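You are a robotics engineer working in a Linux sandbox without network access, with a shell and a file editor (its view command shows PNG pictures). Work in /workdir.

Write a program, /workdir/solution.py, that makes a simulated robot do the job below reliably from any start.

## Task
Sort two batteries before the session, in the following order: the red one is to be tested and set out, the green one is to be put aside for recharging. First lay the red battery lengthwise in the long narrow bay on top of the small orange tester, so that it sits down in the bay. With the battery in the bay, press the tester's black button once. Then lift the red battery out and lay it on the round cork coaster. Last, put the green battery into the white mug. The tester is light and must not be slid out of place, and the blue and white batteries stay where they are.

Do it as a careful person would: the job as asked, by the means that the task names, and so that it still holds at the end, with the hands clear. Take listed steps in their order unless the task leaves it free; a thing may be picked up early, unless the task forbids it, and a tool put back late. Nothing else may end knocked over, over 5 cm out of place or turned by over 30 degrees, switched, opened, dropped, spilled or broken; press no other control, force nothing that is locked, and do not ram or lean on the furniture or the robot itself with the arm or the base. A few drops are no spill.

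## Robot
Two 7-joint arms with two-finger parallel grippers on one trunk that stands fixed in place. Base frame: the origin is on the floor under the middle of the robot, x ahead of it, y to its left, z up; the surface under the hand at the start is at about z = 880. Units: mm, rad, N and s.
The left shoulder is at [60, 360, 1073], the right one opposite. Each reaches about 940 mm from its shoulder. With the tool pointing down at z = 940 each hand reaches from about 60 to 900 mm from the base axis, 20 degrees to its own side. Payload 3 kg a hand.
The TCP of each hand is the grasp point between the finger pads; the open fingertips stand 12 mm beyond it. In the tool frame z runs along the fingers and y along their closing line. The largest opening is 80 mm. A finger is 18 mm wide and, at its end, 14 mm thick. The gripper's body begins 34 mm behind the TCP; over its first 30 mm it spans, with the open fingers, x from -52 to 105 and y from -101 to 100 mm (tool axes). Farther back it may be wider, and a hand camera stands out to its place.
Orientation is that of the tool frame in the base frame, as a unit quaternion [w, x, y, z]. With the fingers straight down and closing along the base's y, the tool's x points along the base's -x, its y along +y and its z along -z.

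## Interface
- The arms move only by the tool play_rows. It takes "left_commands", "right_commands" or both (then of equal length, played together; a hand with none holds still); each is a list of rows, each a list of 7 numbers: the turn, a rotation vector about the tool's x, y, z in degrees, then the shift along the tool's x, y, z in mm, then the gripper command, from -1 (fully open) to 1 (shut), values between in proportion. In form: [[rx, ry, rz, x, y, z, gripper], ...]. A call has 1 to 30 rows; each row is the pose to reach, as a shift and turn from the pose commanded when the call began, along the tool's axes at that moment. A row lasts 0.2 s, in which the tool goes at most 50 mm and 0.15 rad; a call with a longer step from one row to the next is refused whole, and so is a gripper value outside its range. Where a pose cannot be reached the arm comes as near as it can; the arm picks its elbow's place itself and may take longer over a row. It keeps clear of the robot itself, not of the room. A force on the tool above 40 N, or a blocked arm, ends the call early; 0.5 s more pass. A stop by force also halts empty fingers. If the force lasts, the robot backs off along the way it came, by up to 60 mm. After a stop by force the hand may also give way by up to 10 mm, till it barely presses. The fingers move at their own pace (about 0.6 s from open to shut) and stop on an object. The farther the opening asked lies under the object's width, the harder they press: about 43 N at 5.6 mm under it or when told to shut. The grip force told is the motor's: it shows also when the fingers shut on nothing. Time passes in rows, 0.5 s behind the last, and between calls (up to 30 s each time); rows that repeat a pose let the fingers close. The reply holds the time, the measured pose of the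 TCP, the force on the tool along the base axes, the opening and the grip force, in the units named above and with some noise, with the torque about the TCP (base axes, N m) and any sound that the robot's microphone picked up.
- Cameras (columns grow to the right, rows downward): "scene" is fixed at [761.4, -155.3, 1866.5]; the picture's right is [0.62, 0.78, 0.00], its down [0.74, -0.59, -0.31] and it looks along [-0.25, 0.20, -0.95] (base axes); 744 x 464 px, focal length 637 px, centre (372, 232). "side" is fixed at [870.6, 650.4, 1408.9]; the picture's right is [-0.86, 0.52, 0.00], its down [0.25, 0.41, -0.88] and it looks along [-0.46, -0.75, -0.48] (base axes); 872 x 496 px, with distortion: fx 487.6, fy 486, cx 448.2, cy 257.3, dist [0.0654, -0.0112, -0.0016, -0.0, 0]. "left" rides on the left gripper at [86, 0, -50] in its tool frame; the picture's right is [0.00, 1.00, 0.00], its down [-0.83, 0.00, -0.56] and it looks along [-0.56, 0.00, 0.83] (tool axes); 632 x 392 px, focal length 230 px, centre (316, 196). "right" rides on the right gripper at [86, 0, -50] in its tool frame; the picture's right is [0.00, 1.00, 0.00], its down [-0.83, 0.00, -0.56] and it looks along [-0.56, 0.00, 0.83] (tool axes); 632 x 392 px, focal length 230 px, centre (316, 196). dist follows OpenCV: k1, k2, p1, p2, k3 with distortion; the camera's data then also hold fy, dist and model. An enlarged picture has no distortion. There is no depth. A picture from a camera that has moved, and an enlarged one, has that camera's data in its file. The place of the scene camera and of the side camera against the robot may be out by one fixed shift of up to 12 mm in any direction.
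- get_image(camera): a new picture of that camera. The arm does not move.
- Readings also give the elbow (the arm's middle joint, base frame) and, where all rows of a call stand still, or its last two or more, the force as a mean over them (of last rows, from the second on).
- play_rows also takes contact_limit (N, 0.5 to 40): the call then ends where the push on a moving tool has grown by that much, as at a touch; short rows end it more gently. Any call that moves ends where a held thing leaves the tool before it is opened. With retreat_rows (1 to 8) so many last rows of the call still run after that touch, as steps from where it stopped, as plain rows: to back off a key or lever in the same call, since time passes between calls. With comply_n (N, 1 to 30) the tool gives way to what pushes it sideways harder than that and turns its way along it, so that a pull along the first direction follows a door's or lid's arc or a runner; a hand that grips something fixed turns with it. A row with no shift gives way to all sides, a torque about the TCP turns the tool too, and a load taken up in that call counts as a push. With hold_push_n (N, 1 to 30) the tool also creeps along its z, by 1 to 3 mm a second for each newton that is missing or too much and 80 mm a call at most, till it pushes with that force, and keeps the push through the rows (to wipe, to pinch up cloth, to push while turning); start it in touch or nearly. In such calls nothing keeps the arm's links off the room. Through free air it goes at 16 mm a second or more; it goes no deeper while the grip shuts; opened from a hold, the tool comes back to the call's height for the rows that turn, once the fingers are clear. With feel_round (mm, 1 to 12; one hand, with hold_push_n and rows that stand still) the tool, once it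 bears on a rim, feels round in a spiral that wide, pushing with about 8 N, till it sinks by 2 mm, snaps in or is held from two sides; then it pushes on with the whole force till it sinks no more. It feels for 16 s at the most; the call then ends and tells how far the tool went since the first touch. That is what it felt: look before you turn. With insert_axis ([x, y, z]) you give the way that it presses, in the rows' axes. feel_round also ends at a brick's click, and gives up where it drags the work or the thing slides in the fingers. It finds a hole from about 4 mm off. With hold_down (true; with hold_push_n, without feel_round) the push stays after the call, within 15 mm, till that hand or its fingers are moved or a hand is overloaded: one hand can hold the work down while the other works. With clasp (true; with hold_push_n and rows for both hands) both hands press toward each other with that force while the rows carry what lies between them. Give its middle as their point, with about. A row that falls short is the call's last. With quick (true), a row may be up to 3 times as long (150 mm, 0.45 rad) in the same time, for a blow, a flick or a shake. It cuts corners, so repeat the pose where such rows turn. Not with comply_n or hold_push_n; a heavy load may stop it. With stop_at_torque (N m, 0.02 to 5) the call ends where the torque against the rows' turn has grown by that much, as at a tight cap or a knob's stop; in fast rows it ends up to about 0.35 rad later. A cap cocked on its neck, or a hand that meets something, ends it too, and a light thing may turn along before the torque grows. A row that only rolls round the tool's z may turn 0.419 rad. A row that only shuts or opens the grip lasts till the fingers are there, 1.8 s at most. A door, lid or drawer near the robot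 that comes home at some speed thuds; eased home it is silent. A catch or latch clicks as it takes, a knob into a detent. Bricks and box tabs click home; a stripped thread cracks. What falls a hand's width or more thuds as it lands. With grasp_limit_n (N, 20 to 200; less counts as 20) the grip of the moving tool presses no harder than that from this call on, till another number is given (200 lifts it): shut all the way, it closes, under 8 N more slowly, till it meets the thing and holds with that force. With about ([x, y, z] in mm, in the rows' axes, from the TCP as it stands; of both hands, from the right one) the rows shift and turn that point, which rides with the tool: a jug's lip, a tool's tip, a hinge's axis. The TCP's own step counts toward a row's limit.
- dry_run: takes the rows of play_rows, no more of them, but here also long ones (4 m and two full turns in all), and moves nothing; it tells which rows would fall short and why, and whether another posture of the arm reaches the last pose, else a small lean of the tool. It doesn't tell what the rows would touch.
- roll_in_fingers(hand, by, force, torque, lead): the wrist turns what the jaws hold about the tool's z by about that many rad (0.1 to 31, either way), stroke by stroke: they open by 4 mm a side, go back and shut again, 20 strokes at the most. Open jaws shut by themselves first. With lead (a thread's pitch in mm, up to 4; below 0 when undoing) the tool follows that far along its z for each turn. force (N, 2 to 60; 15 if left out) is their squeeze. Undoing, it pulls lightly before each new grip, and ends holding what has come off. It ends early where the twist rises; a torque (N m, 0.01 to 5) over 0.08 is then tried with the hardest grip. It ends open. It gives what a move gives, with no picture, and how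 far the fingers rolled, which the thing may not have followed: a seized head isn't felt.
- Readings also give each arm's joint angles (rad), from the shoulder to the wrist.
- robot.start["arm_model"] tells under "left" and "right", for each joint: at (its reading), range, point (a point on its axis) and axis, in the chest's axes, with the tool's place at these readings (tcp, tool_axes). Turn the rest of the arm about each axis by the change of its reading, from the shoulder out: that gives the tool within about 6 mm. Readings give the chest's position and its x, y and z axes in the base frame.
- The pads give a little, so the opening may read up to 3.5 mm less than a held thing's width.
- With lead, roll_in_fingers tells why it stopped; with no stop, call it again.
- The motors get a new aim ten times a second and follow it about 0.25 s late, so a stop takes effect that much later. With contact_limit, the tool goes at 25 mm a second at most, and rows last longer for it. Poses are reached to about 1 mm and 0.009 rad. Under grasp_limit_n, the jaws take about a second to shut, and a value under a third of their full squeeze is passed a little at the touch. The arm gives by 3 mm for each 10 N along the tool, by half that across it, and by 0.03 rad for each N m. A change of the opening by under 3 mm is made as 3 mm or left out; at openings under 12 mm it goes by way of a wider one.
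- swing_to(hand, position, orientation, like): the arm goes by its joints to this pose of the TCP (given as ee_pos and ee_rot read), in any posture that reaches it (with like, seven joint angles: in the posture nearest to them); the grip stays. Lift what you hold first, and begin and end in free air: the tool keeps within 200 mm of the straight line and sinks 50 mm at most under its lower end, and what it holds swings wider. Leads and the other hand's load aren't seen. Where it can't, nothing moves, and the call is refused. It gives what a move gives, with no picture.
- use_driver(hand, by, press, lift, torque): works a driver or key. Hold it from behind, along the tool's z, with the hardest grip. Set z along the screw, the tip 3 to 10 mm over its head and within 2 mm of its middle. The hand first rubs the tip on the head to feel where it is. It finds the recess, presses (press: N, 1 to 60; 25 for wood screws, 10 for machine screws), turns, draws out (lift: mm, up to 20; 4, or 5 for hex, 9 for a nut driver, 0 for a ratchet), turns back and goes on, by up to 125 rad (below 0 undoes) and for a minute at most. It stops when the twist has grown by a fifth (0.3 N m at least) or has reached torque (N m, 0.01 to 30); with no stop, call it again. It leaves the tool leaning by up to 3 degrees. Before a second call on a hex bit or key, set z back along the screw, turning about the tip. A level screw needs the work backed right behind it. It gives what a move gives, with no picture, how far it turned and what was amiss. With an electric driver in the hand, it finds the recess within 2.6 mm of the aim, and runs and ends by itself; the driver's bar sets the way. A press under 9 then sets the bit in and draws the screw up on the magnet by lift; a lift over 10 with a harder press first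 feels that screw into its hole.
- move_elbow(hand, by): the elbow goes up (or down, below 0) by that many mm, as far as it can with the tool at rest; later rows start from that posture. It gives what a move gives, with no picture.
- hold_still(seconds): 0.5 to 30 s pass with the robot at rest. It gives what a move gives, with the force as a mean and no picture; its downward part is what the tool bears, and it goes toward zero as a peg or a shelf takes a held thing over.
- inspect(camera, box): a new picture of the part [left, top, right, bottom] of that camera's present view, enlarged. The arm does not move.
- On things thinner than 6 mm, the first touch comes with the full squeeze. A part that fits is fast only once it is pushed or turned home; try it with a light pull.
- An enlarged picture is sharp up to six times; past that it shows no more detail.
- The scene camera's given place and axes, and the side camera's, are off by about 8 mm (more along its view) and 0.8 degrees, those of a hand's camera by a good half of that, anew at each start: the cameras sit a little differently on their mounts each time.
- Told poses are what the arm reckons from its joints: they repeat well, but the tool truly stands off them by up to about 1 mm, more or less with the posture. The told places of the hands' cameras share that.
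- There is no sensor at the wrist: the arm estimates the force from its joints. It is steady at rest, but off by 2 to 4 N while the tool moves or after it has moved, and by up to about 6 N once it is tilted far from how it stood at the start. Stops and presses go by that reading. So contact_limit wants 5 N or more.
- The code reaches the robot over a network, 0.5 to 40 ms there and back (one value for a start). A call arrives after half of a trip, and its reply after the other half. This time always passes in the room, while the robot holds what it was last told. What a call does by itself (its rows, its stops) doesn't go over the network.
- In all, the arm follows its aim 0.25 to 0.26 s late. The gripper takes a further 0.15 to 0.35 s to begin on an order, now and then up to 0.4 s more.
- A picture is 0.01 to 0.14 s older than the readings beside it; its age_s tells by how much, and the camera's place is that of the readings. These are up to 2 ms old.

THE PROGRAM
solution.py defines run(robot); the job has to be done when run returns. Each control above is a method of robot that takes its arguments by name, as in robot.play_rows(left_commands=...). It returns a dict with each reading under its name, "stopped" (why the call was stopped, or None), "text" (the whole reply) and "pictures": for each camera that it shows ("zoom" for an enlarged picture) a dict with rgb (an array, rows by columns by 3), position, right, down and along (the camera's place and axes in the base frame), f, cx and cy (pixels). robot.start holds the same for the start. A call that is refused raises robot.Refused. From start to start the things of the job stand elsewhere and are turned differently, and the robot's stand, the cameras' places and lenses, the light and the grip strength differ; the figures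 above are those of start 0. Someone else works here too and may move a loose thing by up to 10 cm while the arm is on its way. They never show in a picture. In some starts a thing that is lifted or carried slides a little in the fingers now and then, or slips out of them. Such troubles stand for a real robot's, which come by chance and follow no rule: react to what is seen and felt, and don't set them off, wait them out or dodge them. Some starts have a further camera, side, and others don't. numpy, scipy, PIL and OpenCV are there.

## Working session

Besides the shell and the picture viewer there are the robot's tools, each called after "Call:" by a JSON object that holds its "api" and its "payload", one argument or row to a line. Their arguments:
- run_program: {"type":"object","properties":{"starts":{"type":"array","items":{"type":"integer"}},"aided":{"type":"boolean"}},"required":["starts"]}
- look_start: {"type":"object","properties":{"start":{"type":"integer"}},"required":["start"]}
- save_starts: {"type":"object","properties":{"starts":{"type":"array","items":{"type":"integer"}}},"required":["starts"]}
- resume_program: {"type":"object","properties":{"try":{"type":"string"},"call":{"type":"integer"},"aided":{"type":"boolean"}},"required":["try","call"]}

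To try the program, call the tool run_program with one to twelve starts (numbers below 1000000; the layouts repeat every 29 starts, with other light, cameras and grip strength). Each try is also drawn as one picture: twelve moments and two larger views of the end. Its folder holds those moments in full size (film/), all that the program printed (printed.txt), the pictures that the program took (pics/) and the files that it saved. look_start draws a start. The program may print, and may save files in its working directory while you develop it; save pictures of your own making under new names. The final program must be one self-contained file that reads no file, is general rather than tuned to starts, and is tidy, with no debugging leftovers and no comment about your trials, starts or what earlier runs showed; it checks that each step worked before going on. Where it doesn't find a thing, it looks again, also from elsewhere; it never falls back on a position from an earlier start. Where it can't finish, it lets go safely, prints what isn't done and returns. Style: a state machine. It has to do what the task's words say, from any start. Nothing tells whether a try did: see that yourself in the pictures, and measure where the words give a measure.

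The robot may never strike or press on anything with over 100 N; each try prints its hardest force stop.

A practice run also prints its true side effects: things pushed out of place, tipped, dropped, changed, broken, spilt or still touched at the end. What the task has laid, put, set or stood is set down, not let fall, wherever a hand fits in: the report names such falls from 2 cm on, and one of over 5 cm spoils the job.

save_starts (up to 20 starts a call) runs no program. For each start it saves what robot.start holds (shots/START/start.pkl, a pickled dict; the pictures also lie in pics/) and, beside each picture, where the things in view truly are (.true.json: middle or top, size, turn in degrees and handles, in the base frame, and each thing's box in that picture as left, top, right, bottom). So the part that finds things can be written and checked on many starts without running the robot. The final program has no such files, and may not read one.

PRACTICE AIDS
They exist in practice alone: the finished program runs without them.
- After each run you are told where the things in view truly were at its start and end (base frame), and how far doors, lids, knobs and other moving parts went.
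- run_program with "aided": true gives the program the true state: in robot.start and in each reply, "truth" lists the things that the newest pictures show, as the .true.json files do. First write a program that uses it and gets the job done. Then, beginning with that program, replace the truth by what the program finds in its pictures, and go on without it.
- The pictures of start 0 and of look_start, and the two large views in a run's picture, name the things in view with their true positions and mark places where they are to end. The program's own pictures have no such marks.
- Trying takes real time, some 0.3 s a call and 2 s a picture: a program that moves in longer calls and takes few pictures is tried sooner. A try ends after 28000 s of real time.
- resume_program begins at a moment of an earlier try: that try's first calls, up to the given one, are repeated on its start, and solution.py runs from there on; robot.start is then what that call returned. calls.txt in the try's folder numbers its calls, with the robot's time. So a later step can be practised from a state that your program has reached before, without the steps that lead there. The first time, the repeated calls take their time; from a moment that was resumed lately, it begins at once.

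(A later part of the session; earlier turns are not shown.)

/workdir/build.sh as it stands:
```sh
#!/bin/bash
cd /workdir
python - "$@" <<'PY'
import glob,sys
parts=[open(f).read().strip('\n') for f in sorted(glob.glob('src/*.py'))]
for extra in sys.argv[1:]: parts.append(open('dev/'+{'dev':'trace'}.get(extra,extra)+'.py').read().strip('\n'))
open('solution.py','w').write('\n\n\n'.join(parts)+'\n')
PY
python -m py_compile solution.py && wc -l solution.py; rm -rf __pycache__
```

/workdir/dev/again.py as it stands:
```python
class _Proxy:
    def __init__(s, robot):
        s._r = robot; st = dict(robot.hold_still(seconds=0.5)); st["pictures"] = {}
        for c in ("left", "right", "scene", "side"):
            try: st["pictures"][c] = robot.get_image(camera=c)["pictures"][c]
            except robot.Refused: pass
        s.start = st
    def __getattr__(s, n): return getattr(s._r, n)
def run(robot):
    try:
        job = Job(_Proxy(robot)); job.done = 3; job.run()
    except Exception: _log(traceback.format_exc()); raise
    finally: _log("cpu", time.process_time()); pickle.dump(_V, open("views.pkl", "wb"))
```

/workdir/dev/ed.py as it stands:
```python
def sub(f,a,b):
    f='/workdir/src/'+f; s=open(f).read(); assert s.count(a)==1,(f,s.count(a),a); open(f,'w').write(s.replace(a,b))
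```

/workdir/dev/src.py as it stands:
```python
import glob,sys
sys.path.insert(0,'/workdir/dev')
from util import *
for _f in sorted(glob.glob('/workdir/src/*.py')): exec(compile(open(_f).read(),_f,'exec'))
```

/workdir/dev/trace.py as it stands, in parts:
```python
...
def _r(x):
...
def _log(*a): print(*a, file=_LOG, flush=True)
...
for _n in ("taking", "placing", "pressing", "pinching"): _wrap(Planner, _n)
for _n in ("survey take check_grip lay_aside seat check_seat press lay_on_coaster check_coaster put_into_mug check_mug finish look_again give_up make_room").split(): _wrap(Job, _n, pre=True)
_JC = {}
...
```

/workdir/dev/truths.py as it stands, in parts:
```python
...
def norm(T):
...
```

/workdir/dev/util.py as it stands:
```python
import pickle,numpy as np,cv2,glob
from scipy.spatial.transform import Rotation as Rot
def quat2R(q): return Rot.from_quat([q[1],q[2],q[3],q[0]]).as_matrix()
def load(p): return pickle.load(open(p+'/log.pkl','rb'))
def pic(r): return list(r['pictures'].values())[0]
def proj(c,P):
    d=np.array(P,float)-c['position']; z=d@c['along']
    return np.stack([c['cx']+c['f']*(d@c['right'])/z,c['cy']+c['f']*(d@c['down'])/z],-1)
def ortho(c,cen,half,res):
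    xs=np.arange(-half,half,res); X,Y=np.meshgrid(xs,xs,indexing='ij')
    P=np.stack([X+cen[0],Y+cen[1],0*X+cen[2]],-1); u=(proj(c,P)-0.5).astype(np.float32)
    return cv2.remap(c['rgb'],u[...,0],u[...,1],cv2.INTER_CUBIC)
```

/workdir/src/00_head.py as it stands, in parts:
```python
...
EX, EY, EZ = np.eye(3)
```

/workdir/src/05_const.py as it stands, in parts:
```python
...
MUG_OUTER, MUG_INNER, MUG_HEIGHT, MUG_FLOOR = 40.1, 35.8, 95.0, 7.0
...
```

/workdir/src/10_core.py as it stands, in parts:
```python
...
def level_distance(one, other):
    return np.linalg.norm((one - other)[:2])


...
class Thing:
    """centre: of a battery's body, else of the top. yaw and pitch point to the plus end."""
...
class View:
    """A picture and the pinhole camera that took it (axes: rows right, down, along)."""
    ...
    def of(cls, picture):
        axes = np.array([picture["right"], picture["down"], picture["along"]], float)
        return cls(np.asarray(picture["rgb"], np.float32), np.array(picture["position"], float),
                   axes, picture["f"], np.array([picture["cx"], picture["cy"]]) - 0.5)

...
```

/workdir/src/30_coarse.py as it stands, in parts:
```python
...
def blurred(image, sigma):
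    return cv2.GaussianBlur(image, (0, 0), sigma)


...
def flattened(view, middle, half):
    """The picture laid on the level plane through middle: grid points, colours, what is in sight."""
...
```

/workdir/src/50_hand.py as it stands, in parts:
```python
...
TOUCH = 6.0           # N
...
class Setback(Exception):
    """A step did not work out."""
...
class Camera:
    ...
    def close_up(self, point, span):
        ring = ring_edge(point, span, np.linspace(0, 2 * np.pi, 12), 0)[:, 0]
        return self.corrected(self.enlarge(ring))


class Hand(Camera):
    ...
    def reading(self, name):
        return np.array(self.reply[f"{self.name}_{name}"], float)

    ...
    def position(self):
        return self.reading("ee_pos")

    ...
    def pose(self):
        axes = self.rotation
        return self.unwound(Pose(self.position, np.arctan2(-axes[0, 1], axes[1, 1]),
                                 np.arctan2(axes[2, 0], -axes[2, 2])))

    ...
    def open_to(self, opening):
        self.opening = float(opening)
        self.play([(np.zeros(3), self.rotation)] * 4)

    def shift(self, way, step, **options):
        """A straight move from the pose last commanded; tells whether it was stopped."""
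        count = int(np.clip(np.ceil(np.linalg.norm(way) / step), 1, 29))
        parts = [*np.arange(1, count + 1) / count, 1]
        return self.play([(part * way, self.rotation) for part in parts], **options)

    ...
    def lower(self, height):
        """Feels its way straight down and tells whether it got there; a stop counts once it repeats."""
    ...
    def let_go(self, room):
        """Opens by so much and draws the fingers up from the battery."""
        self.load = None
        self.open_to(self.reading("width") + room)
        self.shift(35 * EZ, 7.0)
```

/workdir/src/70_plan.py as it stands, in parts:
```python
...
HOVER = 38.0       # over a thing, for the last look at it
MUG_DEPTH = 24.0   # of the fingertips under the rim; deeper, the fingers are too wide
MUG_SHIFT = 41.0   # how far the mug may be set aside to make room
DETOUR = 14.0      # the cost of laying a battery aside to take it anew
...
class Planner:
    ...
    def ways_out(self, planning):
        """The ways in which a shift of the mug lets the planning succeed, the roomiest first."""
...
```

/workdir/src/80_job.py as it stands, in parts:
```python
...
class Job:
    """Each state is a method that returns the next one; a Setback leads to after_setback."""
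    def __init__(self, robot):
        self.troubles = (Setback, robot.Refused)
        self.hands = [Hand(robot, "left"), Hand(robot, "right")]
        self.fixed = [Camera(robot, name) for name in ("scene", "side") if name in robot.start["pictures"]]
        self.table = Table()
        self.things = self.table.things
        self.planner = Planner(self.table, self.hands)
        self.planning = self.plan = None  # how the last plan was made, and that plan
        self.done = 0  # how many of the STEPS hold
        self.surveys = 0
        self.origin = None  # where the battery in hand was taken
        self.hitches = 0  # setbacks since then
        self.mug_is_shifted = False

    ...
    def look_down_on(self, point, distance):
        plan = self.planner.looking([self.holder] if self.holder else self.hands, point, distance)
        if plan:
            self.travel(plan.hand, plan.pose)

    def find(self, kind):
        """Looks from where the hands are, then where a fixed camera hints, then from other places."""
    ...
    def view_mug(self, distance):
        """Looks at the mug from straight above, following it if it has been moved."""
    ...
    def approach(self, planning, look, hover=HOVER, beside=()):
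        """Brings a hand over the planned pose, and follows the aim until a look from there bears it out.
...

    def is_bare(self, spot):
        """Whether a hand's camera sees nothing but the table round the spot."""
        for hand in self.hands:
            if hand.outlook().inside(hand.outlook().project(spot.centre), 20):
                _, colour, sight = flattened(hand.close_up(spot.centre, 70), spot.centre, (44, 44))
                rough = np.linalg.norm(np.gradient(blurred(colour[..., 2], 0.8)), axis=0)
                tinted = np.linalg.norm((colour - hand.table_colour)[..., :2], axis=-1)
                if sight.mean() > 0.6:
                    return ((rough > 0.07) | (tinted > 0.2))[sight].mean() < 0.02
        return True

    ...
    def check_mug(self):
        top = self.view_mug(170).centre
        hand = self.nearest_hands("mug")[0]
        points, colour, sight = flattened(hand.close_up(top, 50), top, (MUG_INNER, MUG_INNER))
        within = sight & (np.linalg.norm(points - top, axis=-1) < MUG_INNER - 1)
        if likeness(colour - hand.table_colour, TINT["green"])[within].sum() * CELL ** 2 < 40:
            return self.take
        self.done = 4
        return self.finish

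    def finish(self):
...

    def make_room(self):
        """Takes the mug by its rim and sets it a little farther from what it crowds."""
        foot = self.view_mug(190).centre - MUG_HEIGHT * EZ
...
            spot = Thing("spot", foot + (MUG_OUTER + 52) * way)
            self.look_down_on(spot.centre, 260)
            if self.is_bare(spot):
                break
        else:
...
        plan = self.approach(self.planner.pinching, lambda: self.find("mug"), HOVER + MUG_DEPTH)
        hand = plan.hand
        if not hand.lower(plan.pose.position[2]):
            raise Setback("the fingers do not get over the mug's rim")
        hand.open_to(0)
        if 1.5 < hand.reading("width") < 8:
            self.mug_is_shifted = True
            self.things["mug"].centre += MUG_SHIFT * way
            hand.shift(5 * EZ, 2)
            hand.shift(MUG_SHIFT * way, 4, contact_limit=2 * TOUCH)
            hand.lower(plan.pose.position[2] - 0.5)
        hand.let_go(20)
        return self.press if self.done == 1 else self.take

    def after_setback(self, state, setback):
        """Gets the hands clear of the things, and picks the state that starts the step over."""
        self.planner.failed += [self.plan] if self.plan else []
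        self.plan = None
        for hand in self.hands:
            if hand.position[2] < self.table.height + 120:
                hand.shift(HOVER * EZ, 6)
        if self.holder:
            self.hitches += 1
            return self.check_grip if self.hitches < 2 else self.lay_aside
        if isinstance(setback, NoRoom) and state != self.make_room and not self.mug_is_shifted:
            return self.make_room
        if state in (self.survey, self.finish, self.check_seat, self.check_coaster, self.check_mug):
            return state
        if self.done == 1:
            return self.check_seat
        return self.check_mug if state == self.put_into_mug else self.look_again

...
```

View /workdir/runs/017_start79/film.png

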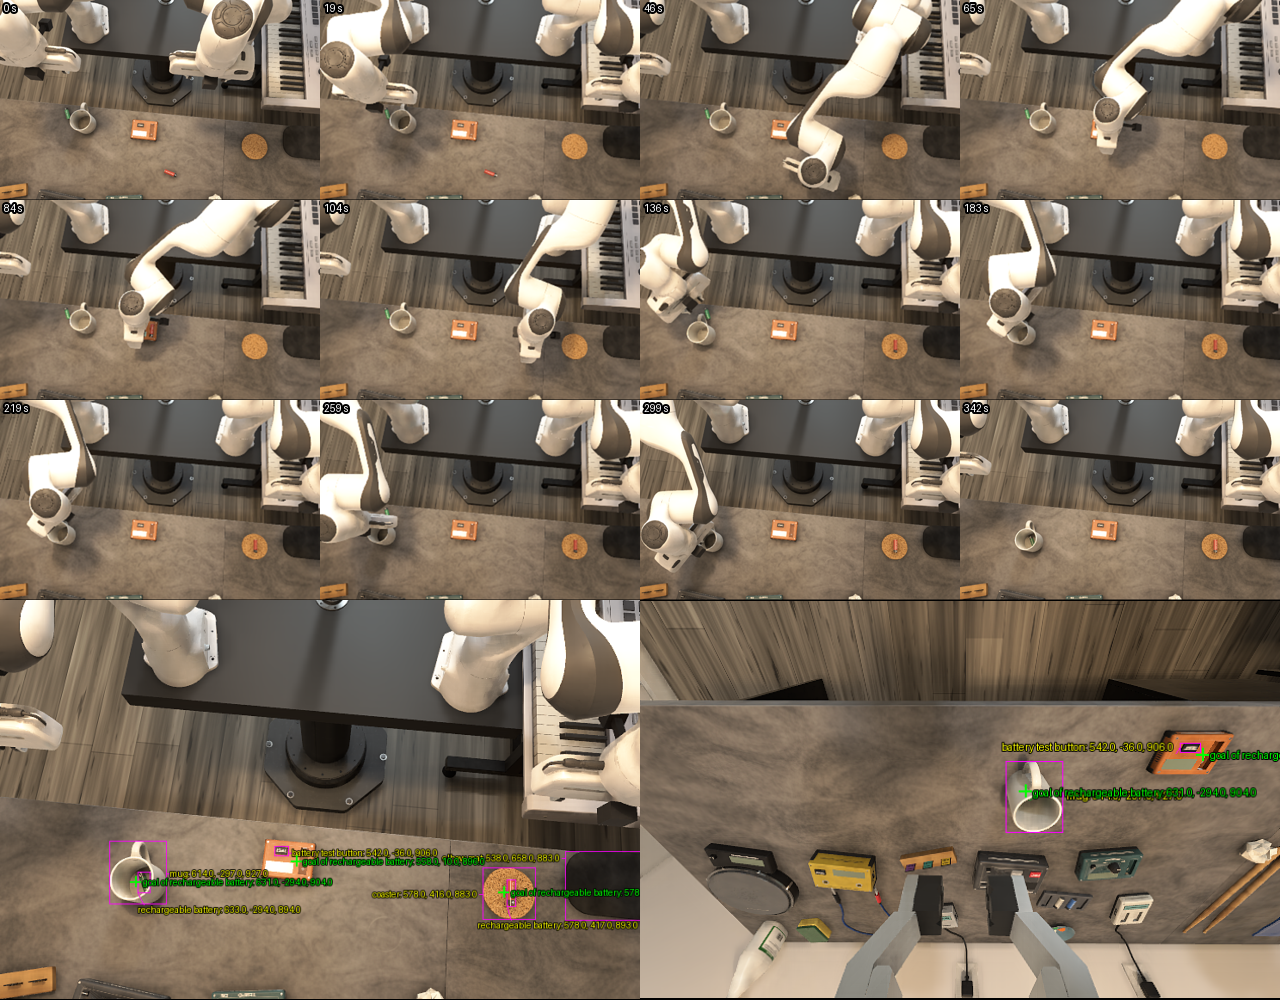

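```bash
cd /workdir && awk '/== make_room/{p=1} /== check_grip/{p=0} p' runs/017_start79/trace.txt | grep -v "  fit" | cut -c1-210
```

```text
== make_room t=262.2 cpu=10
   go right [665.2, -328.2, 1092.0] yaw0 t0.30 -> None @[666.0, -328.2, 1091.7] yaw1 t0.30 F[-1.5, -0.3, -1.7] w80.0  
   sight  right mug[608.4, -328.6, 975.4] yaw0.0 p0.0 q0.84 h[188] -> mug[608.6, -328.5, 975.4] yaw0.0 p0.0 q0.79 h[188] 
   taking  green[520.3, -340.2, 887.4] yaw-153.5 p0.0 q0.85 mug[649.6, -328.5, 975.4] yaw0.0 p0.0 q0.79 h[188] -> plan(right [517.9, -341.4, 897.4] yaw26 t-0.30 side o32 touch=False c3.6) 
   go right [726.6, -282.8, 1067.0] yaw60 t0.30 -> None @[726.0, -283.4, 1067.1] yaw60 t0.30 F[-2.2, -0.9, -2.5] w80.0  
   is_bare  spot[700.7, -328.5, 880.4] yaw0.0 p0.0 q0.00 -> False 
   taking  green[520.3, -340.2, 887.4] yaw-153.5 p0.0 q0.85 mug[644.1, -308.0, 975.4] yaw0.0 p0.0 q0.79 h[188] -> plan(right [517.9, -341.4, 897.4] yaw26 t-0.30 side o32 touch=False c3.8) 
   go right [714.3, -236.7, 1067.0] yaw60 t0.30 -> None @[714.4, -236.8, 1067.2] yaw60 t0.30 F[-1.8, -0.4, -0.3] w80.0  
   is_bare  spot[688.3, -282.4, 880.4] yaw0.0 p0.0 q0.00 -> False 
   taking  green[520.3, -340.2, 887.4] yaw-153.5 p0.0 q0.85 mug[644.1, -349.0, 975.4] yaw0.0 p0.0 q0.79 h[188] -> plan(right [517.9, -341.4, 897.4] yaw26 t-0.30 side o32 touch=False c3.8) 
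   go right [714.3, -328.8, 1067.0] yaw60 t0.30 -> None @[714.9, -328.9, 1067.1] yaw60 t0.31 F[-1.5, -2.7, -1.2] w80.0  
   is_bare  spot[688.3, -374.5, 880.4] yaw0.0 p0.0 q0.00 -> False 
   taking  green[520.3, -340.2, 887.4] yaw-153.5 p0.0 q0.85 mug[629.1, -293.0, 975.4] yaw0.0 p0.0 q0.79 h[188] -> plan(right [517.9, -341.4, 897.4] yaw26 t-0.30 side o32 touch=False c5.2) 
   go right [680.6, -203.0, 1067.0] yaw60 t0.30 -> None @[680.0, -203.0, 1067.4] yaw60 t0.30 F[-0.4, 0.0, -2.3] w80.0  
   is_bare  spot[654.6, -248.7, 880.4] yaw0.0 p0.0 q0.00 -> True 
   pinching  -> plan(right [641.4, -347.5, 969.4] yaw60 t0.00  o24.0 touch=False c0.4) 
   open_to right 24.0 -> None @[679.9, -202.8, 1067.3] yaw60 t0.30 F[-0.5, 0.0, -2.3] w23.9  
   go right [641.4, -347.5, 1031.4] yaw60 t0.00 -> None @[641.6, -348.2, 1031.4] yaw60 t-0.00 F[-2.4, 0.3, -0.4] w23.9  
   sight  right mug[608.6, -328.5, 975.4] yaw0.0 p0.0 q0.79 h[188] -> mug[608.1, -328.3, 975.4] yaw0.0 p0.0 q0.89 h90 
   pinching  -> plan(right [641.0, -347.3, 969.4] yaw60 t0.00  o24.0 touch=False c-2.0) 
   go right [641.0, -347.3, 1031.4] yaw60 t0.00 -> None @[640.8, -346.6, 1031.2] yaw60 t0.01 F[-4.7, 0.8, -1.9] w23.9  
   go right [641.0, -347.3, 1031.2] yaw60 t0.00 -> None @[640.9, -347.8, 1031.2] yaw60 t-0.00 F[-4.7, 1.6, -1.7] w23.9  
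   go right [641.0, -347.3, 1031.2] yaw60 t0.00 -> None @[641.1, -346.7, 1031.6] yaw60 t-0.01 F[-1.9, 2.9, -2.1] w23.9  
   shift right [-0.0, -0.0, -62.19] 4.0 -> False @[641.1, -347.0, 969.5] yaw60 t-0.01 F[-2.6, 0.9, 0.2] w23.9  
   open_to right 0 -> None @[640.8, -346.8, 969.9] yaw60 t0.00 F[-4.2, 1.5, 0.4] w4.3  
   shift right [0.0, 0.0, 5.0] 2 -> False @[640.9, -346.8, 973.2] yaw60 t0.00 F[-1.8, 1.6, -4.9] w4.3  
   shift right [20.5, 35.51, 0.0] 4 -> False @[661.6, -311.9, 974.4] yaw60 t-0.00 F[-1.7, -1.1, -4.3] w4.2  
   shift right [-0.0, -0.0, -5.49] 4.0 -> False @[661.8, -312.3, 970.7] yaw60 t-0.00 F[-2.6, -1.2, -0.4] w4.3  
   open_to right 24.3 -> None @[661.6, -312.3, 970.8] yaw60 t-0.00 F[-3.5, -0.8, -1.8] w24.3  
   shift right [0.0, 0.0, 35.0] 7.0 -> False @[661.6, -312.2, 1003.9] yaw60 t-0.00 F[-2.2, 0.2, -1.1] w24.3  
== take t=298.3 cpu=11
   seated  green[520.3, -340.2, 887.4] yaw-153.5 p0.0 q0.85 -> False 
   sight  right green[520.3, -340.2, 887.4] yaw-153.5 p0.0 q0.85 -> green[527.6, -336.1, 887.4] yaw26.4 p-0.0 q1.10 
   sight  scene mug[628.6, -292.8, 975.4] yaw0.0 p0.0 q0.89 h[188] -> None 
   sight  scene mug[626.0, -276.0, 975.4] yaw0.0 p0.0 q0.51 -> None 
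   sight  side mug[628.6, -292.8, 975.4] yaw0.0 p0.0 q0.89 h[188] -> mug[637.3, -277.8, 975.4] yaw0.0 p0.0 q0.79 h90 
   go right [661.6, -312.2, 1021.9] yaw60 t-0.00 -> None @[661.1, -311.8, 1022.2] yaw60 t-0.01 F[-1.5, -0.9, -2.3] w24.3  
   go right [656.6, -243.5, 1092.0] yaw60 t0.30 -> None @[656.4, -243.4, 1090.9] yaw60 t0.30 F[-2.0, -0.1, -2.7] w24.3  
   sight  right mug[628.6, -292.8, 975.4] yaw0.0 p0.0 q0.89 h[188] -> mug[630.9, -294.5, 975.4] yaw0.0 p0.0 q0.88 h[188] 
   taking  green[527.6, -336.1, 887.4] yaw26.4 p-0.0 q1.10 mug[630.9, -294.5, 975.4] yaw0.0 p0.0 q0.88 h[188] -> plan(right [519.8, -339.9, 897.4] yaw26 t-0.30 side o32 touch=False c7.2) 
   open_to right 32 -> None @[656.6, -243.2, 1091.8] yaw60 t0.30 F[-0.8, -0.2, -2.4] w32.3  
   go right [519.8, -339.9, 1021.9] yaw26 t-0.30 -> None @[519.4, -339.7, 1022.3] yaw26 t-0.30 F[-1.5, 0.7, -0.6] w32.3  
   shift right [-0.0, -0.0, -86.89] 4.0 -> False @[520.0, -339.5, 934.6] yaw26 t-0.30 F[-2.6, 0.0, -0.4] w32.3  
   sight  side mug[630.9, -294.5, 975.4] yaw0.0 p0.0 q0.88 h[188] -> mug[637.6, -278.2, 975.4] yaw0.0 p0.0 q0.69 h90 
   sight  right green[527.6, -336.1, 887.4] yaw26.4 p-0.0 q1.10 -> green[520.6, -339.9, 887.4] yaw-153.5 p0.7 q1.10 
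   taking  green[520.6, -339.9, 887.4] yaw-153.5 p0.7 q1.10 mug[630.9, -294.5, 975.4] yaw0.0 p0.0 q0.88 h[188] -> plan(right [518.2, -341.1, 897.4] yaw26 t-0.30 side o32 touch=False c2.6) 
   go right [518.2, -341.1, 934.6] yaw26 t-0.30 -> None @[517.9, -341.0, 935.0] yaw26 t-0.30 F[-1.7, 0.1, -1.5] w32.3  
   shift right [-0.0, -0.0, -37.59] 4.0 -> False @[517.7, -341.3, 897.1] yaw26 t-0.30 F[-1.6, 0.7, -1.0] w32.3  
   open_to right 0 -> None @[517.6, -341.3, 897.2] yaw26 t-0.30 F[-1.6, 0.6, -0.9] w12.7  
   shift right [0.0, 0.0, 38.0] 5 -> False @[517.9, -341.1, 935.3] yaw26 t-0.30 F[0.7, 0.7, -5.4] w12.9  
```

```bash
cd /workdir && ls runs/017_start79/pics | head -60 | tr '\n' ' '; grep -n "inspect" runs/017_start79/calls.txt | tail -32 | tr '\n' ';'
```

```text
172_left.json 172_left.png 173_right.json 173_right.png 174_scene.json 174_scene.png 175_side.json 175_side.png 179_zoom.json 179_zoom.png 181_zoom.json 181_zoom.png 184_zoom.json 184_zoom.png 186_zoom.json 186_zoom.png 187_left.json 187_left.png 188_zoom.json 188_zoom.png 189_left.json 189_left.png 190_right.json 190_right.png 191_zoom.json 191_zoom.png 192_left.json 192_left.png 193_zoom.json 193_zoom.png 194_left.json 194_left.png 195_right.json 195_right.png 196_zoom.json 196_zoom.png 197_left.json 197_left.png 198_zoom.json 198_zoom.png 201_zoom.json 201_zoom.png 202_right.json 202_right.png 203_left.json 203_left.png 204_zoom.json 204_zoom.png 207_zoom.json 207_zoom.png 208_zoom.json 208_zoom.png 209_scene.json 209_scene.png 210_zoom.json 210_zoom.png 211_zoom.json 211_zoom.png 213_zoom.json 213_zoom.png 163:163 247.2 s inspect;165:165 247.4 s inspect;168:168 248.2 s inspect;170:170 248.7 s inspect;173:173 254.8 s inspect;176:176 255.6 s inspect;178:178 259.2 s inspect;179:179 259.4 s inspect;181:181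 260.1 s inspect;182:182 260.2 s inspect;184:184 262.2 s inspect;186:186 265.9 s inspect;188:188 269.9 s inspect;190:190 271.5 s inspect;192:192 273.4 s inspect;194:194 275.6 s inspect;197:197 279.9 s inspect;208:208 298.3 s inspect;209:209 298.4 s inspect;211:211 299.2 s inspect;212:212 299.3 s inspect;215:215 302.5 s inspect;219:219 312.9 s inspect;220:220 313.1 s inspect;225:225 321.4 s inspect;228:228 326.6 s inspect;229:229 326.7 s inspect;232:232 331.9 s inspect;237:237 338.4 s inspect;238:238 338.6 s inspect;239:239 338.6 s inspect;240:240 338.7 s inspect;
```

```bash
cd /workdir/dev && cat > t_bare.py <<'EOF'
from src import *
import json
fs=sorted(glob.glob('/workdir/runs/017_start79/pics/*_zoom.json'))
ims=[]
spots=[[700.7,-328.5],[688.3,-282.4],[688.3,-374.5],[654.6,-248.7]]
for f in fs:
    j=json.load(open(f)); j['rgb']=cv2.imread(f.replace('.json','.png'))[...,::-1]
    v=View.of(j)
    for s in spots:
        c=np.r_[s,880.4]
        if level_distance(v.position,c)<30 and abs(v.position[2]-1140)<15:
            _,col,sight=flattened(v,c,(44,44))
            rough=np.linalg.norm(np.gradient(blurred(col[...,2],0.8)),axis=0); tint=np.linalg.norm((col-np.median(col,(0,1)))[...,:2],axis=-1)
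            print(f[-13:],s,(rough>.07).mean(),(tint>.2).mean())
            a=cv2.resize(np.ascontiguousarray(j['rgb'][...,::-1]),(400,248)); b=cv2.resize(np.stack([np.clip(rough/.14,0,1)*255]*3,-1).astype(np.uint8),(400,400),interpolation=0)
            ims.append(np.concatenate([a,b]))
cv2.imwrite('m.png',np.concatenate(ims,1))
EOF
python t_bare.py
```

```text
217_zoom.json [700.7, -328.5] 0.056790123456790124 0.0
219_zoom.json [688.3, -282.4] 0.05135802469135802 0.0
222_zoom.json [688.3, -374.5] 0.05975308641975308 0.0
224_zoom.json [654.6, -248.7] 0.010864197530864197 0.0
```

View /workdir/dev/m.png

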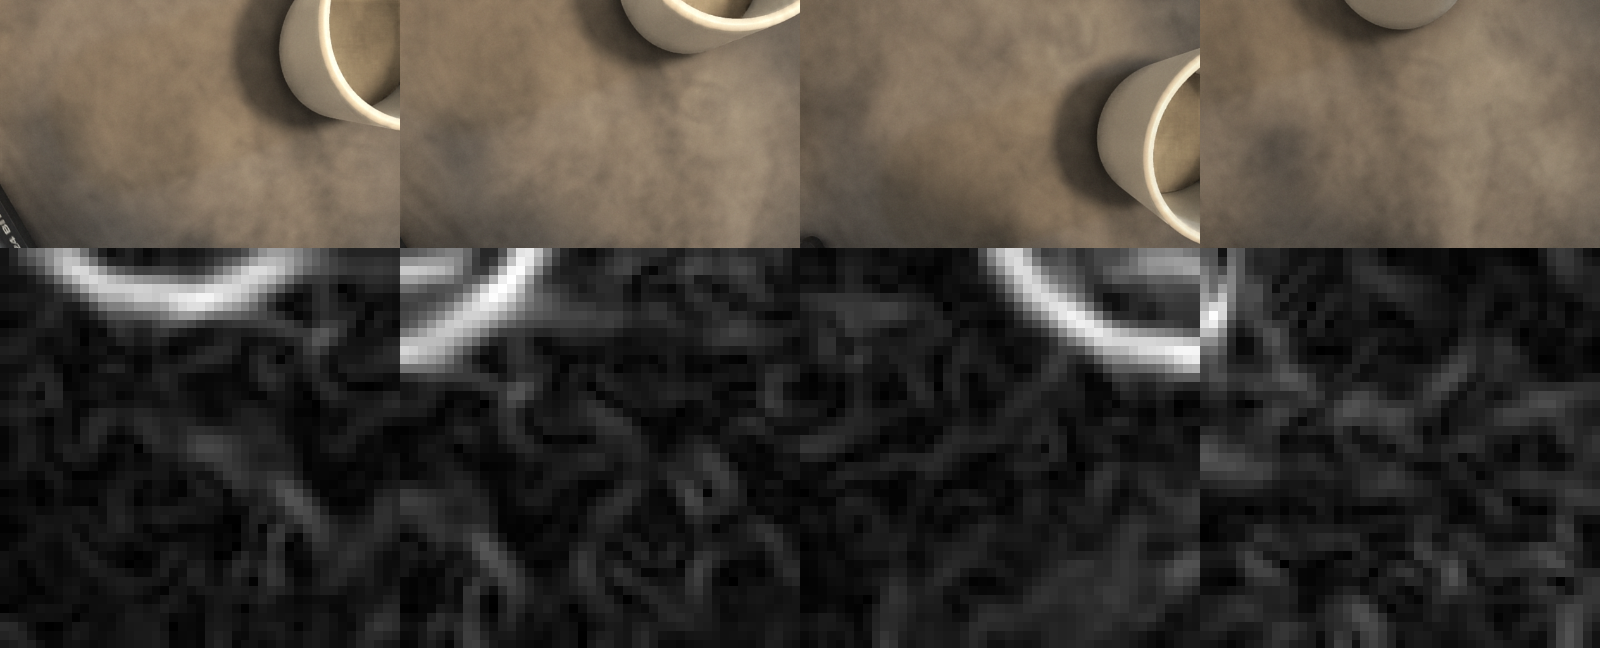

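```bash
cd /workdir/dev && python - <<'EOF'
from ed import sub
sub('80_job.py','''                _, colour, sight = flattened(hand.close_up(spot.centre, 70), spot.centre, (44, 44))
''','''                points, colour, sight = flattened(hand.close_up(spot.centre, 70), spot.centre, (44, 44))
                sight &= np.linalg.norm((points - self.things["mug"].centre)[..., :2], axis=-1) > 70  # its shadow
''')
sub('80_job.py','''                if sight.mean() > 0.6:''','''                if sight.mean() > 0.5:''')
a=open('../src/80_job.py').read()
i=a.index('    def make_room(self):'); j=a.index('    def after_setback(')
new='''    def make_room(self):
        """Sets the mug a little farther from what it crowds."""
        foot = self.view_mug(190).centre - MUG_HEIGHT * EZ
        for way in self.planner.ways_out(self.planning):
            spot = Thing("spot", foot + (MUG_OUTER + MUG_SHIFT) * way)
            self.look_down_on(spot.centre, 260)
            if self.is_bare(spot):
                self.shift_mug(MUG_SHIFT * way)
                return self.press if self.done == 1 else self.take
        raise Setback("there is no better place for the mug")

    def put_mug_back(self):
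        self.shift_mug(-self.mug_offset)
        return self.check_mug

'''
a=a[:i]+new+a[j:]
i=a.index('    def is_bare(')
a=a[:i]+'''    def shift_mug(self, way):
        """Takes the mug by its rim, lifts it a little and sets it down so far off."""
        plan = self.approach(self.planner.pinching, lambda: self.find("mug"), HOVER + MUG_DEPTH)
        hand, before = plan.hand, self.things["mug"].centre
        if not hand.lower(plan.pose.position[2]):
            raise Setback("the fingers do not get over the mug's rim")
        hand.open_to(0)
        if 1.5 < hand.reading("width") < 8:
            hand.shift(6 * EZ, 2)
            hand.shift(way, 4, contact_limit=2 * TOUCH)
            hand.lower(plan.pose.position[2] - 1)
            self.things["mug"].centre = before + way
        hand.let_go(20)
        self.mug_offset += self.view_mug(190).centre - before

'''+a[i:]
open('../src/80_job.py','w').write(a)
sub('80_job.py','self.mug_is_shifted = False','self.mug_offset = np.zeros(3)  # by which a hand has set the mug aside')
sub('80_job.py','state != self.make_room and not self.mug_is_shifted:','state not in (self.make_room, self.put_mug_back):')
sub('80_job.py','''        self.done = 4
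        return self.finish
''','''        self.done = 4
        return self.put_mug_back if np.linalg.norm(self.mug_offset) > 8 else self.finish
''')
sub('80_job.py','''if state == self.put_into_mug else''','''if state in (self.put_into_mug, self.put_mug_back) else''')
sub('70_plan.py','MUG_SHIFT = 41.0   # how far the mug may be set aside to make room','MUG_SHIFT = 55.0   # how far the mug is set aside where it leaves no room')
EOF
sed -i 's/give_up make_room/give_up make_room put_mug_back/' trace.py; cd ..; ./build.sh dev again
```

```text
1511 solution.py
```

Call:
{"api": "resume_program", "payload": {
  "try": "015_start79",
  "call": 143
}}

```text
start 79: the program ran to its end; ended at 367 s after 118 calls; force stops 0; side effects: none; picture: runs/018_start79/film.png
truly, at the start (base frame, mm): rechargeable battery middle [712.0, 98.0, 887.0], turned -16.0 degrees; battery tester's bay top [558.0, 10.0, 896.0], turned -90.0 degrees; battery test button middle [542.0, -36.0, 906.0], slid to -0.0 (shut 0.0, open 2.0); coaster middle [578.0, 416.0, 883.0], turned 172.0 degrees; rechargeable battery middle [520.0, -340.0, 887.0], turned 117.0 degrees; mug middle [538.0, -256.0, 927.0], turned -174.0 degrees; battery tester middle [558.0, -20.0, 892.0], turned -90.0 degrees
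truly, at the end (base frame, mm): rechargeable battery middle [578.0, 417.0, 893.0], turned -90.0 degrees; battery tester's bay top [558.0, 10.0, 896.0], turned -90.0 degrees; battery test button middle [542.0, -36.0, 906.0], slid to -0.0 (shut 0.0, open 2.0); coaster middle [578.0, 416.0, 883.0], turned 172.0 degrees; rechargeable battery middle [604.0, -318.0, 894.0], turned -61.0 degrees; mug middle [592.0, -332.0, 927.0], turned -174.0 degrees; elbow mat middle [538.0, 658.0, 883.0], turned 0.0 degrees
truly, parts that move: battery test button slides from 0 (shut) to 2 (open) mm: -0 at the start, -0 to -0 on the way, -0 at the end; recorder's red button slides from 0 (shut) to 2 (open) mm: -0 at the start, -0 to -0 on the way, -0 at the end; recorder's grey button slides from 0 (shut) to 2 (open) mm: -0 at the start, -0 to -0 on the way, -0 at the end; recorder power switch slides from 0 (shut) to 12 (open) mm: 0 at the start, 0 to 0 on the way, 0 at the end; metronome switch slides from 0 (shut) to 12 (open) mm: 0 at the start, 0 to 0 on the way, 0 at the end; tempo knob turns from 0 (shut) to 270 (open) degrees: -0 at the start, -0 to -0 on the way, -0 at the end
take: there is no room or reach for the hand
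All done.
```

```bash
cd /workdir
cat > dev/inject.py <<'EOF'
class _Slip:
    def __init__(s, robot):
        s._r = robot; s.job = None; s.rng = np.random.default_rng(int(robot.start["pictures"]["scene"]["rgb"].sum()))
        s.when = {(int(t), int(s.rng.integers(1, 4))) for t in s.rng.choice([1, 2, 3, 4], 2, replace=False)}; s.takes = 0; s.n = 0; s.had = False
    def __getattr__(s, n): return getattr(s._r, n)
    def play_rows(s, **k):
        h = s.job.holder; key = h and f"{h.name}_commands"
        if h and not s.had: s.takes += 1; s.n = 0
        s.had = bool(h)
        if h and key in k and np.linalg.norm(k[key][-1][3:6]) > 20:
            s.n += 1
            if (s.takes, s.n) in s.when:
                rows = k[key]; cut = int(s.rng.integers(2, len(rows))); g = 1 - (float(h.reading("width")) + 8) / 40
                rows = [r[:6] + [g if i >= cut - 2 else r[6]] for i, r in enumerate(rows[:cut + 2])][:30]
                s._r.play_rows(**{key: rows})
                rep = s._r.play_rows(**{key: [[0] * 6 + [g]] * 2})
                print("INJECT", h.load.kind, h.grip, "take", s.takes, "call", s.n, "at", rep[h.name + "_ee_pos"]); _log("!! INJECT", rep[h.name + "_ee_pos"])
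                return s._r.play_rows(**{key: [[0] * 6 + [1]] * 4})
        return s._r.play_rows(**k)
def run(robot):
    try:
        p = _Slip(robot); p.job = Job(p); p.job.run()
    except Exception: _log(traceback.format_exc()); raise
    finally: _log("cpu", time.process_time()); pickle.dump(_V, open("views.pkl", "wb"))
EOF
./build.sh dev inject
```

```text
1522 solution.py
```

Call:
{"api": "run_program", "payload": {
  "starts": [32,33,34,35,36,37]
}}

```text
start 32: the program ran to its end; ended at 280 s after 166 calls; force stops 0; side effects: none; picture: runs/019_start32/film.png
truly, at the start (base frame, mm): rechargeable battery middle [661.0, 82.0, 887.0], turned 137.0 degrees; battery tester's bay top [630.0, 19.0, 896.0], turned -90.0 degrees; battery test button middle [614.0, -27.0, 906.0], slid to -0.0 (shut 0.0, open 2.0); coaster middle [658.0, 233.0, 883.0], turned -70.0 degrees; rechargeable battery middle [532.0, -258.0, 887.0], turned 175.0 degrees; mug middle [739.0, -274.0, 927.0], turned -10.0 degrees; recorder power switch middle [840.0, -306.0, 923.0], slid to 0.0 (shut 0.0, open 12.0); recorder's grey button middle [853.0, -237.0, 920.0], slid to -0.0 (shut 0.0, open 2.0); recorder's red button middle [858.0, -192.0, 920.0], slid to -0.0 (shut 0.0, open 2.0); memory card middle [829.0, -406.0, 902.0], turned -76.0 degrees; battery tester middle [630.0, -11.0, 892.0], turned -90.0 degrees; desk recorder middle [904.0, -253.0, 899.0], turned -96.0 degrees; memory card middle [840.0, -450.0, 902.0], turned -76.0 degrees
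truly, at the end (base frame, mm): rechargeable battery middle [659.0, 233.0, 893.0], turned -90.0 degrees; battery tester's bay top [630.0, 19.0, 896.0], turned -90.0 degrees; battery test button middle [614.0, -27.0, 906.0], slid to -0.0 (shut 0.0, open 2.0); coaster middle [658.0, 233.0, 883.0], turned -71.0 degrees; rechargeable battery middle [721.0, -270.0, 894.0], turned 180.0 degrees; mug middle [739.0, -274.0, 927.0], turned -10.0 degrees
truly, parts that move: battery test button slides from 0 (shut) to 2 (open) mm: -0 at the start, -0 to 2 on the way, -0 at the end; recorder power switch slides from 0 (shut) to 12 (open) mm: 0 at the start, 0 to 0 on the way, 0 at the end; recorder's grey button slides from 0 (shut) to 2 (open) mm: -0 at the start, -0 to -0 on the way, -0 at the end; recorder's red button slides from 0 (shut) to 2 (open) mm: -0 at the start, -0 to -0 on the way, -0 at the end; metronome switch slides from 0 (shut) to 12 (open) mm: 0 at the start, 0 to 0 on the way, 0 at the end; tempo knob turns from 0 (shut) to 270 (open) degrees: -0 at the start, -0 to -0 on the way, -0 at the end
INJECT red end take 1 call 2 at [659.6, 84.1, 960.3]
seat: the red battery slipped from the fingers
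INJECT red end take 2 call 3 at [654.0, 72.4, 960.8]
seat: the red battery slipped from the fingers
All done.

start 33: the program ran to its end; ended at 240 s after 167 calls; force stops 0; side effects: none; picture: runs/019_start33/film.png
truly, at the start (base frame, mm): rechargeable battery middle [552.0, 299.0, 887.0], turned -178.0 degrees; battery tester's bay top [577.0, 60.0, 896.0], turned -90.0 degrees; battery test button middle [561.0, 14.0, 906.0], slid to -0.0 (shut 0.0, open 2.0); coaster middle [762.0, 162.0, 883.0], turned -88.0 degrees; rechargeable battery middle [502.0, -327.0, 887.0], turned -141.0 degrees; mug middle [586.0, -494.0, 927.0], turned -88.0 degrees; battery tester middle [577.0, 30.0, 892.0], turned -90.0 degrees
truly, at the end (base frame, mm): rechargeable battery middle [763.0, 162.0, 893.0], turned -90.0 degrees; battery tester's bay top [577.0, 60.0, 896.0], turned -90.0 degrees; battery test button middle [561.0, 14.0, 906.0], slid to -0.0 (shut 0.0, open 2.0); coaster middle [762.0, 162.0, 883.0], turned -88.0 degrees; rechargeable battery middle [586.0, -477.0, 894.0], turned -135.0 degrees; mug middle [586.0, -494.0, 927.0], turned -88.0 degrees
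truly, parts that move: battery test button slides from 0 (shut) to 2 (open) mm: -0 at the start, -0 to 2 on the way, -0 at the end; recorder power switch slides from 0 (shut) to 12 (open) mm: 0 at the start, 0 to 0 on the way, 0 at the end; recorder's grey button slides from 0 (shut) to 2 (open) mm: -0 at the start, -0 to -0 on the way, -0 at the end; recorder's red button slides from 0 (shut) to 2 (open) mm: -0 at the start, -0 to -0 on the way, -0 at the end; tempo knob turns from 0 (shut) to 270 (open) degrees: -0 at the start, -0 to -0 on the way, -0 at the end; metronome switch slides from 0 (shut) to 12 (open) mm: 0 at the start, 0 to 0 on the way, 0 at the end; a seven piano key turns from 0 (shut) to 3 (open) degrees: -0 at the start, -0 to -0 on the way, -0 at the end; g seven piano key turns from 0 (shut) to 3 (open) degrees: -0 at the start, -0 to -0 on the way, -0 at the end
INJECT red end take 1 call 1 at [551.3, 298.1, 920.6]
take: the red battery slipped from the fingers
INJECT red end take 3 call 3 at [762.0, 161.1, 918.7]
lay_on_coaster: the red battery slipped from the fingers
All done.

start 34: the program ran to its end; ended at 258 s after 161 calls; force stops 0; side effects: none; picture: runs/019_start34/film.png
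truly, at the start (base frame, mm): rechargeable battery middle [709.0, 79.0, 887.0], turned -29.0 degrees; battery tester's bay top [630.0, -6.0, 896.0], turned -90.0 degrees; battery test button middle [614.0, -52.0, 906.0], slid to -0.0 (shut 0.0, open 2.0); coaster middle [531.0, 182.0, 883.0], turned -73.0 degrees; rechargeable battery middle [585.0, -141.0, 887.0], turned 12.0 degrees; mug middle [657.0, -420.0, 927.0], turned -142.0 degrees; crumpled lyric sheet middle [799.0, 320.0, 902.0], turned 0.0 degrees; battery tester middle [630.0, -36.0, 892.0], turned -90.0 degrees; recorder power switch middle [840.0, -306.0, 923.0], slid to 0.0 (shut 0.0, open 12.0); recorder's grey button middle [853.0, -237.0, 920.0], slid to -0.0 (shut 0.0, open 2.0); memory card middle [829.0, -406.0, 902.0], turned -76.0 degrees
truly, at the end (base frame, mm): rechargeable battery middle [531.0, 185.0, 893.0], turned -90.0 degrees; battery tester's bay top [630.0, -6.0, 896.0], turned -90.0 degrees; battery test button middle [614.0, -52.0, 906.0], slid to -0.0 (shut 0.0, open 2.0); coaster middle [531.0, 182.0, 883.0], turned -73.0 degrees; rechargeable battery middle [670.0, -409.0, 894.0], turned 15.0 degrees; mug middle [657.0, -420.0, 927.0], turned -142.0 degrees
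truly, parts that move: battery test button slides from 0 (shut) to 2 (open) mm: -0 at the start, -0 to 2 on the way, -0 at the end; recorder power switch slides from 0 (shut) to 12 (open) mm: 0 at the start, 0 to 0 on the way, 0 at the end; recorder's grey button slides from 0 (shut) to 2 (open) mm: -0 at the start, -0 to -0 on the way, -0 at the end; recorder's red button slides from 0 (shut) to 2 (open) mm: -0 at the start, -0 to -0 on the way, -0 at the end; metronome switch slides from 0 (shut) to 12 (open) mm: 0 at the start, 0 to 0 on the way, 0 at the end; tempo knob turns from 0 (shut) to 270 (open) degrees: -0 at the start, -0 to -0 on the way, -0 at the end; lead test button slides from 0 (shut) to 2 (open) mm: -0 at the start, -0 to -0 on the way, -0 at the end
INJECT red end take 1 call 1 at [708.8, 79.2, 935.7]
take: the red battery slipped from the fingers
INJECT red end take 3 call 1 at [630.6, -6.0, 940.9]
take: the red battery slipped from the fingers
All done.

start 35: the program ran to its end; ended at 299 s after 191 calls; force stops 0; side effects: none; picture: runs/019_start35/film.png
truly, at the start (base frame, mm): rechargeable battery middle [711.0, 72.0, 887.0], turned -85.0 degrees; battery tester's bay top [630.0, -104.0, 896.0], turned -90.0 degrees; battery test button middle [614.0, -150.0, 906.0], slid to -0.0 (shut 0.0, open 2.0); coaster middle [662.0, 242.0, 883.0], turned -5.0 degrees; rechargeable battery middle [520.0, -509.0, 887.0], turned -65.0 degrees; mug middle [722.0, -269.0, 927.0], turned -84.0 degrees; recorder power switch middle [840.0, -356.0, 923.0], slid to 0.0 (shut 0.0, open 12.0); battery tester middle [630.0, -134.0, 892.0], turned -90.0 degrees
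truly, at the end (base frame, mm): rechargeable battery middle [662.0, 243.0, 893.0], turned -90.0 degrees; battery tester's bay top [630.0, -104.0, 896.0], turned -90.0 degrees; battery test button middle [614.0, -150.0, 906.0], slid to -0.0 (shut 0.0, open 2.0); coaster middle [662.0, 242.0, 883.0], turned -5.0 degrees; rechargeable battery middle [720.0, -250.0, 894.0], turned -60.0 degrees; mug middle [722.0, -269.0, 927.0], turned -83.0 degrees; elbow mat middle [538.0, 658.0, 883.0], turned 0.0 degrees
truly, parts that move: battery test button slides from 0 (shut) to 2 (open) mm: -0 at the start, -0 to 2 on the way, -0 at the end; recorder power switch slides from 0 (shut) to 12 (open) mm: 0 at the start, 0 to 0 on the way, 0 at the end; recorder's grey button slides from 0 (shut) to 2 (open) mm: -0 at the start, -0 to -0 on the way, -0 at the end; recorder's red button slides from 0 (shut) to 2 (open) mm: -0 at the start, -0 to -0 on the way, -0 at the end; metronome switch slides from 0 (shut) to 12 (open) mm: 0 at the start, 0 to 0 on the way, 0 at the end; tempo knob turns from 0 (shut) to 270 (open) degrees: -0 at the start, -0 to -0 on the way, -0 at the end; lead test button slides from 0 (shut) to 2 (open) mm: -0 at the start, -0 to -0 on the way, -0 at the end
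INJECT red end take 1 call 1 at [710.1, 72.3, 916.7]
take: the red battery slipped from the fingers
INJECT red end take 2 call 2 at [708.8, 82.5, 960.1]
seat: the red battery slipped from the fingers
All done.

start 36: the program ran to its end; ended at 311 s after 215 calls; force stops 0; side effects: none; picture: runs/019_start36/film.png
truly, at the start (base frame, mm): rechargeable battery middle [664.0, 138.0, 887.0], turned 161.0 degrees; battery tester's bay top [680.0, 41.0, 896.0], turned -90.0 degrees; battery test button middle [664.0, -5.0, 906.0], slid to -0.0 (shut 0.0, open 2.0); coaster middle [705.0, 314.0, 883.0], turned -79.0 degrees; rechargeable battery middle [584.0, -362.0, 887.0], turned 19.0 degrees; mug middle [753.0, -284.0, 927.0], turned 129.0 degrees; battery tester middle [680.0, 11.0, 892.0], turned -90.0 degrees
truly, at the end (base frame, mm): rechargeable battery middle [706.0, 305.0, 893.0], turned -90.0 degrees; battery tester's bay top [680.0, 41.0, 896.0], turned -90.0 degrees; battery test button middle [664.0, -5.0, 906.0], slid to -0.0 (shut 0.0, open 2.0); coaster middle [705.0, 314.0, 883.0], turned -79.0 degrees; rechargeable battery middle [776.0, -299.0, 894.0], turned -3.0 degrees; mug middle [750.0, -284.0, 927.0], turned 124.0 degrees
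truly, parts that move: battery test button slides from 0 (shut) to 2 (open) mm: -0 at the start, -0 to 2 on the way, -0 at the end; tempo knob turns from 0 (shut) to 270 (open) degrees: -0 at the start, -0 to -0 on the way, -0 at the end; metronome switch slides from 0 (shut) to 12 (open) mm: 0 at the start, 0 to 0 on the way, 0 at the end; recorder's red button slides from 0 (shut) to 2 (open) mm: -0 at the start, -0 to -0 on the way, -0 at the end; recorder's grey button slides from 0 (shut) to 2 (open) mm: -0 at the start, -0 to -0 on the way, -0 at the end; recorder power switch slides from 0 (shut) to 12 (open) mm: 0 at the start, 0 to 0 on the way, 0 at the end; lead test button slides from 0 (shut) to 2 (open) mm: -0 at the start, -0 to -0 on the way, -0 at the end
INJECT green side take 3 call 3 at [747.0, -304.3, 1025.7]
put_into_mug: the green battery slipped from the fingers
take: there is no room or reach for the hand
INJECT green side take 4 call 1 at [707.1, -321.6, 929.9]
take: the green battery slipped from the fingers
All done.

start 37: the program ran to its end; ended at 233 s after 155 calls; force stops 0; side effects: none; picture: runs/019_start37/film.png
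truly, at the start (base frame, mm): rechargeable battery middle [768.0, 180.0, 887.0], turned -163.0 degrees; battery tester's bay top [649.0, 60.0, 896.0], turned -90.0 degrees; battery test button middle [633.0, 14.0, 906.0], slid to -0.0 (shut 0.0, open 2.0); coaster middle [677.0, 335.0, 883.0], turned -26.0 degrees; rechargeable battery middle [551.0, -208.0, 887.0], turned -76.0 degrees; mug middle [737.0, -378.0, 927.0], turned -67.0 degrees; battery tester middle [649.0, 30.0, 892.0], turned -90.0 degrees
truly, at the end (base frame, mm): rechargeable battery middle [678.0, 343.0, 893.0], turned -90.0 degrees; battery tester's bay top [649.0, 60.0, 896.0], turned -90.0 degrees; battery test button middle [633.0, 14.0, 906.0], slid to -0.0 (shut 0.0, open 2.0); coaster middle [677.0, 335.0, 883.0], turned -26.0 degrees; rechargeable battery middle [731.0, -361.0, 894.0], turned -75.0 degrees; mug middle [737.0, -378.0, 927.0], turned -67.0 degrees
truly, parts that move: battery test button slides from 0 (shut) to 2 (open) mm: -0 at the start, -0 to 2 on the way, -0 at the end; tempo knob turns from 0 (shut) to 270 (open) degrees: -0 at the start, -0 to -0 on the way, -0 at the end; metronome switch slides from 0 (shut) to 12 (open) mm: 0 at the start, 0 to 0 on the way, 0 at the end; recorder's red button slides from 0 (shut) to 2 (open) mm: -0 at the start, -0 to -0 on the way, -0 at the end; recorder's grey button slides from 0 (shut) to 2 (open) mm: -0 at the start, -0 to -0 on the way, -0 at the end; recorder power switch slides from 0 (shut) to 12 (open) mm: 0 at the start, 0 to 0 on the way, 0 at the end; c eight piano key turns from 0 (shut) to 3 (open) degrees: -0 at the start, -0 to -0 on the way, -0 at the end; b seven piano key turns from 0 (shut)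 to 3 (open) degrees: -0 at the start, -0 to -0 on the way, -0 at the end
INJECT red end take 1 call 2 at [768.3, 179.6, 961.4]
seat: the red battery slipped from the fingers
INJECT red end take 2 call 1 at [768.7, 179.7, 936.0]
take: the red battery slipped from the fingers
All done.
```

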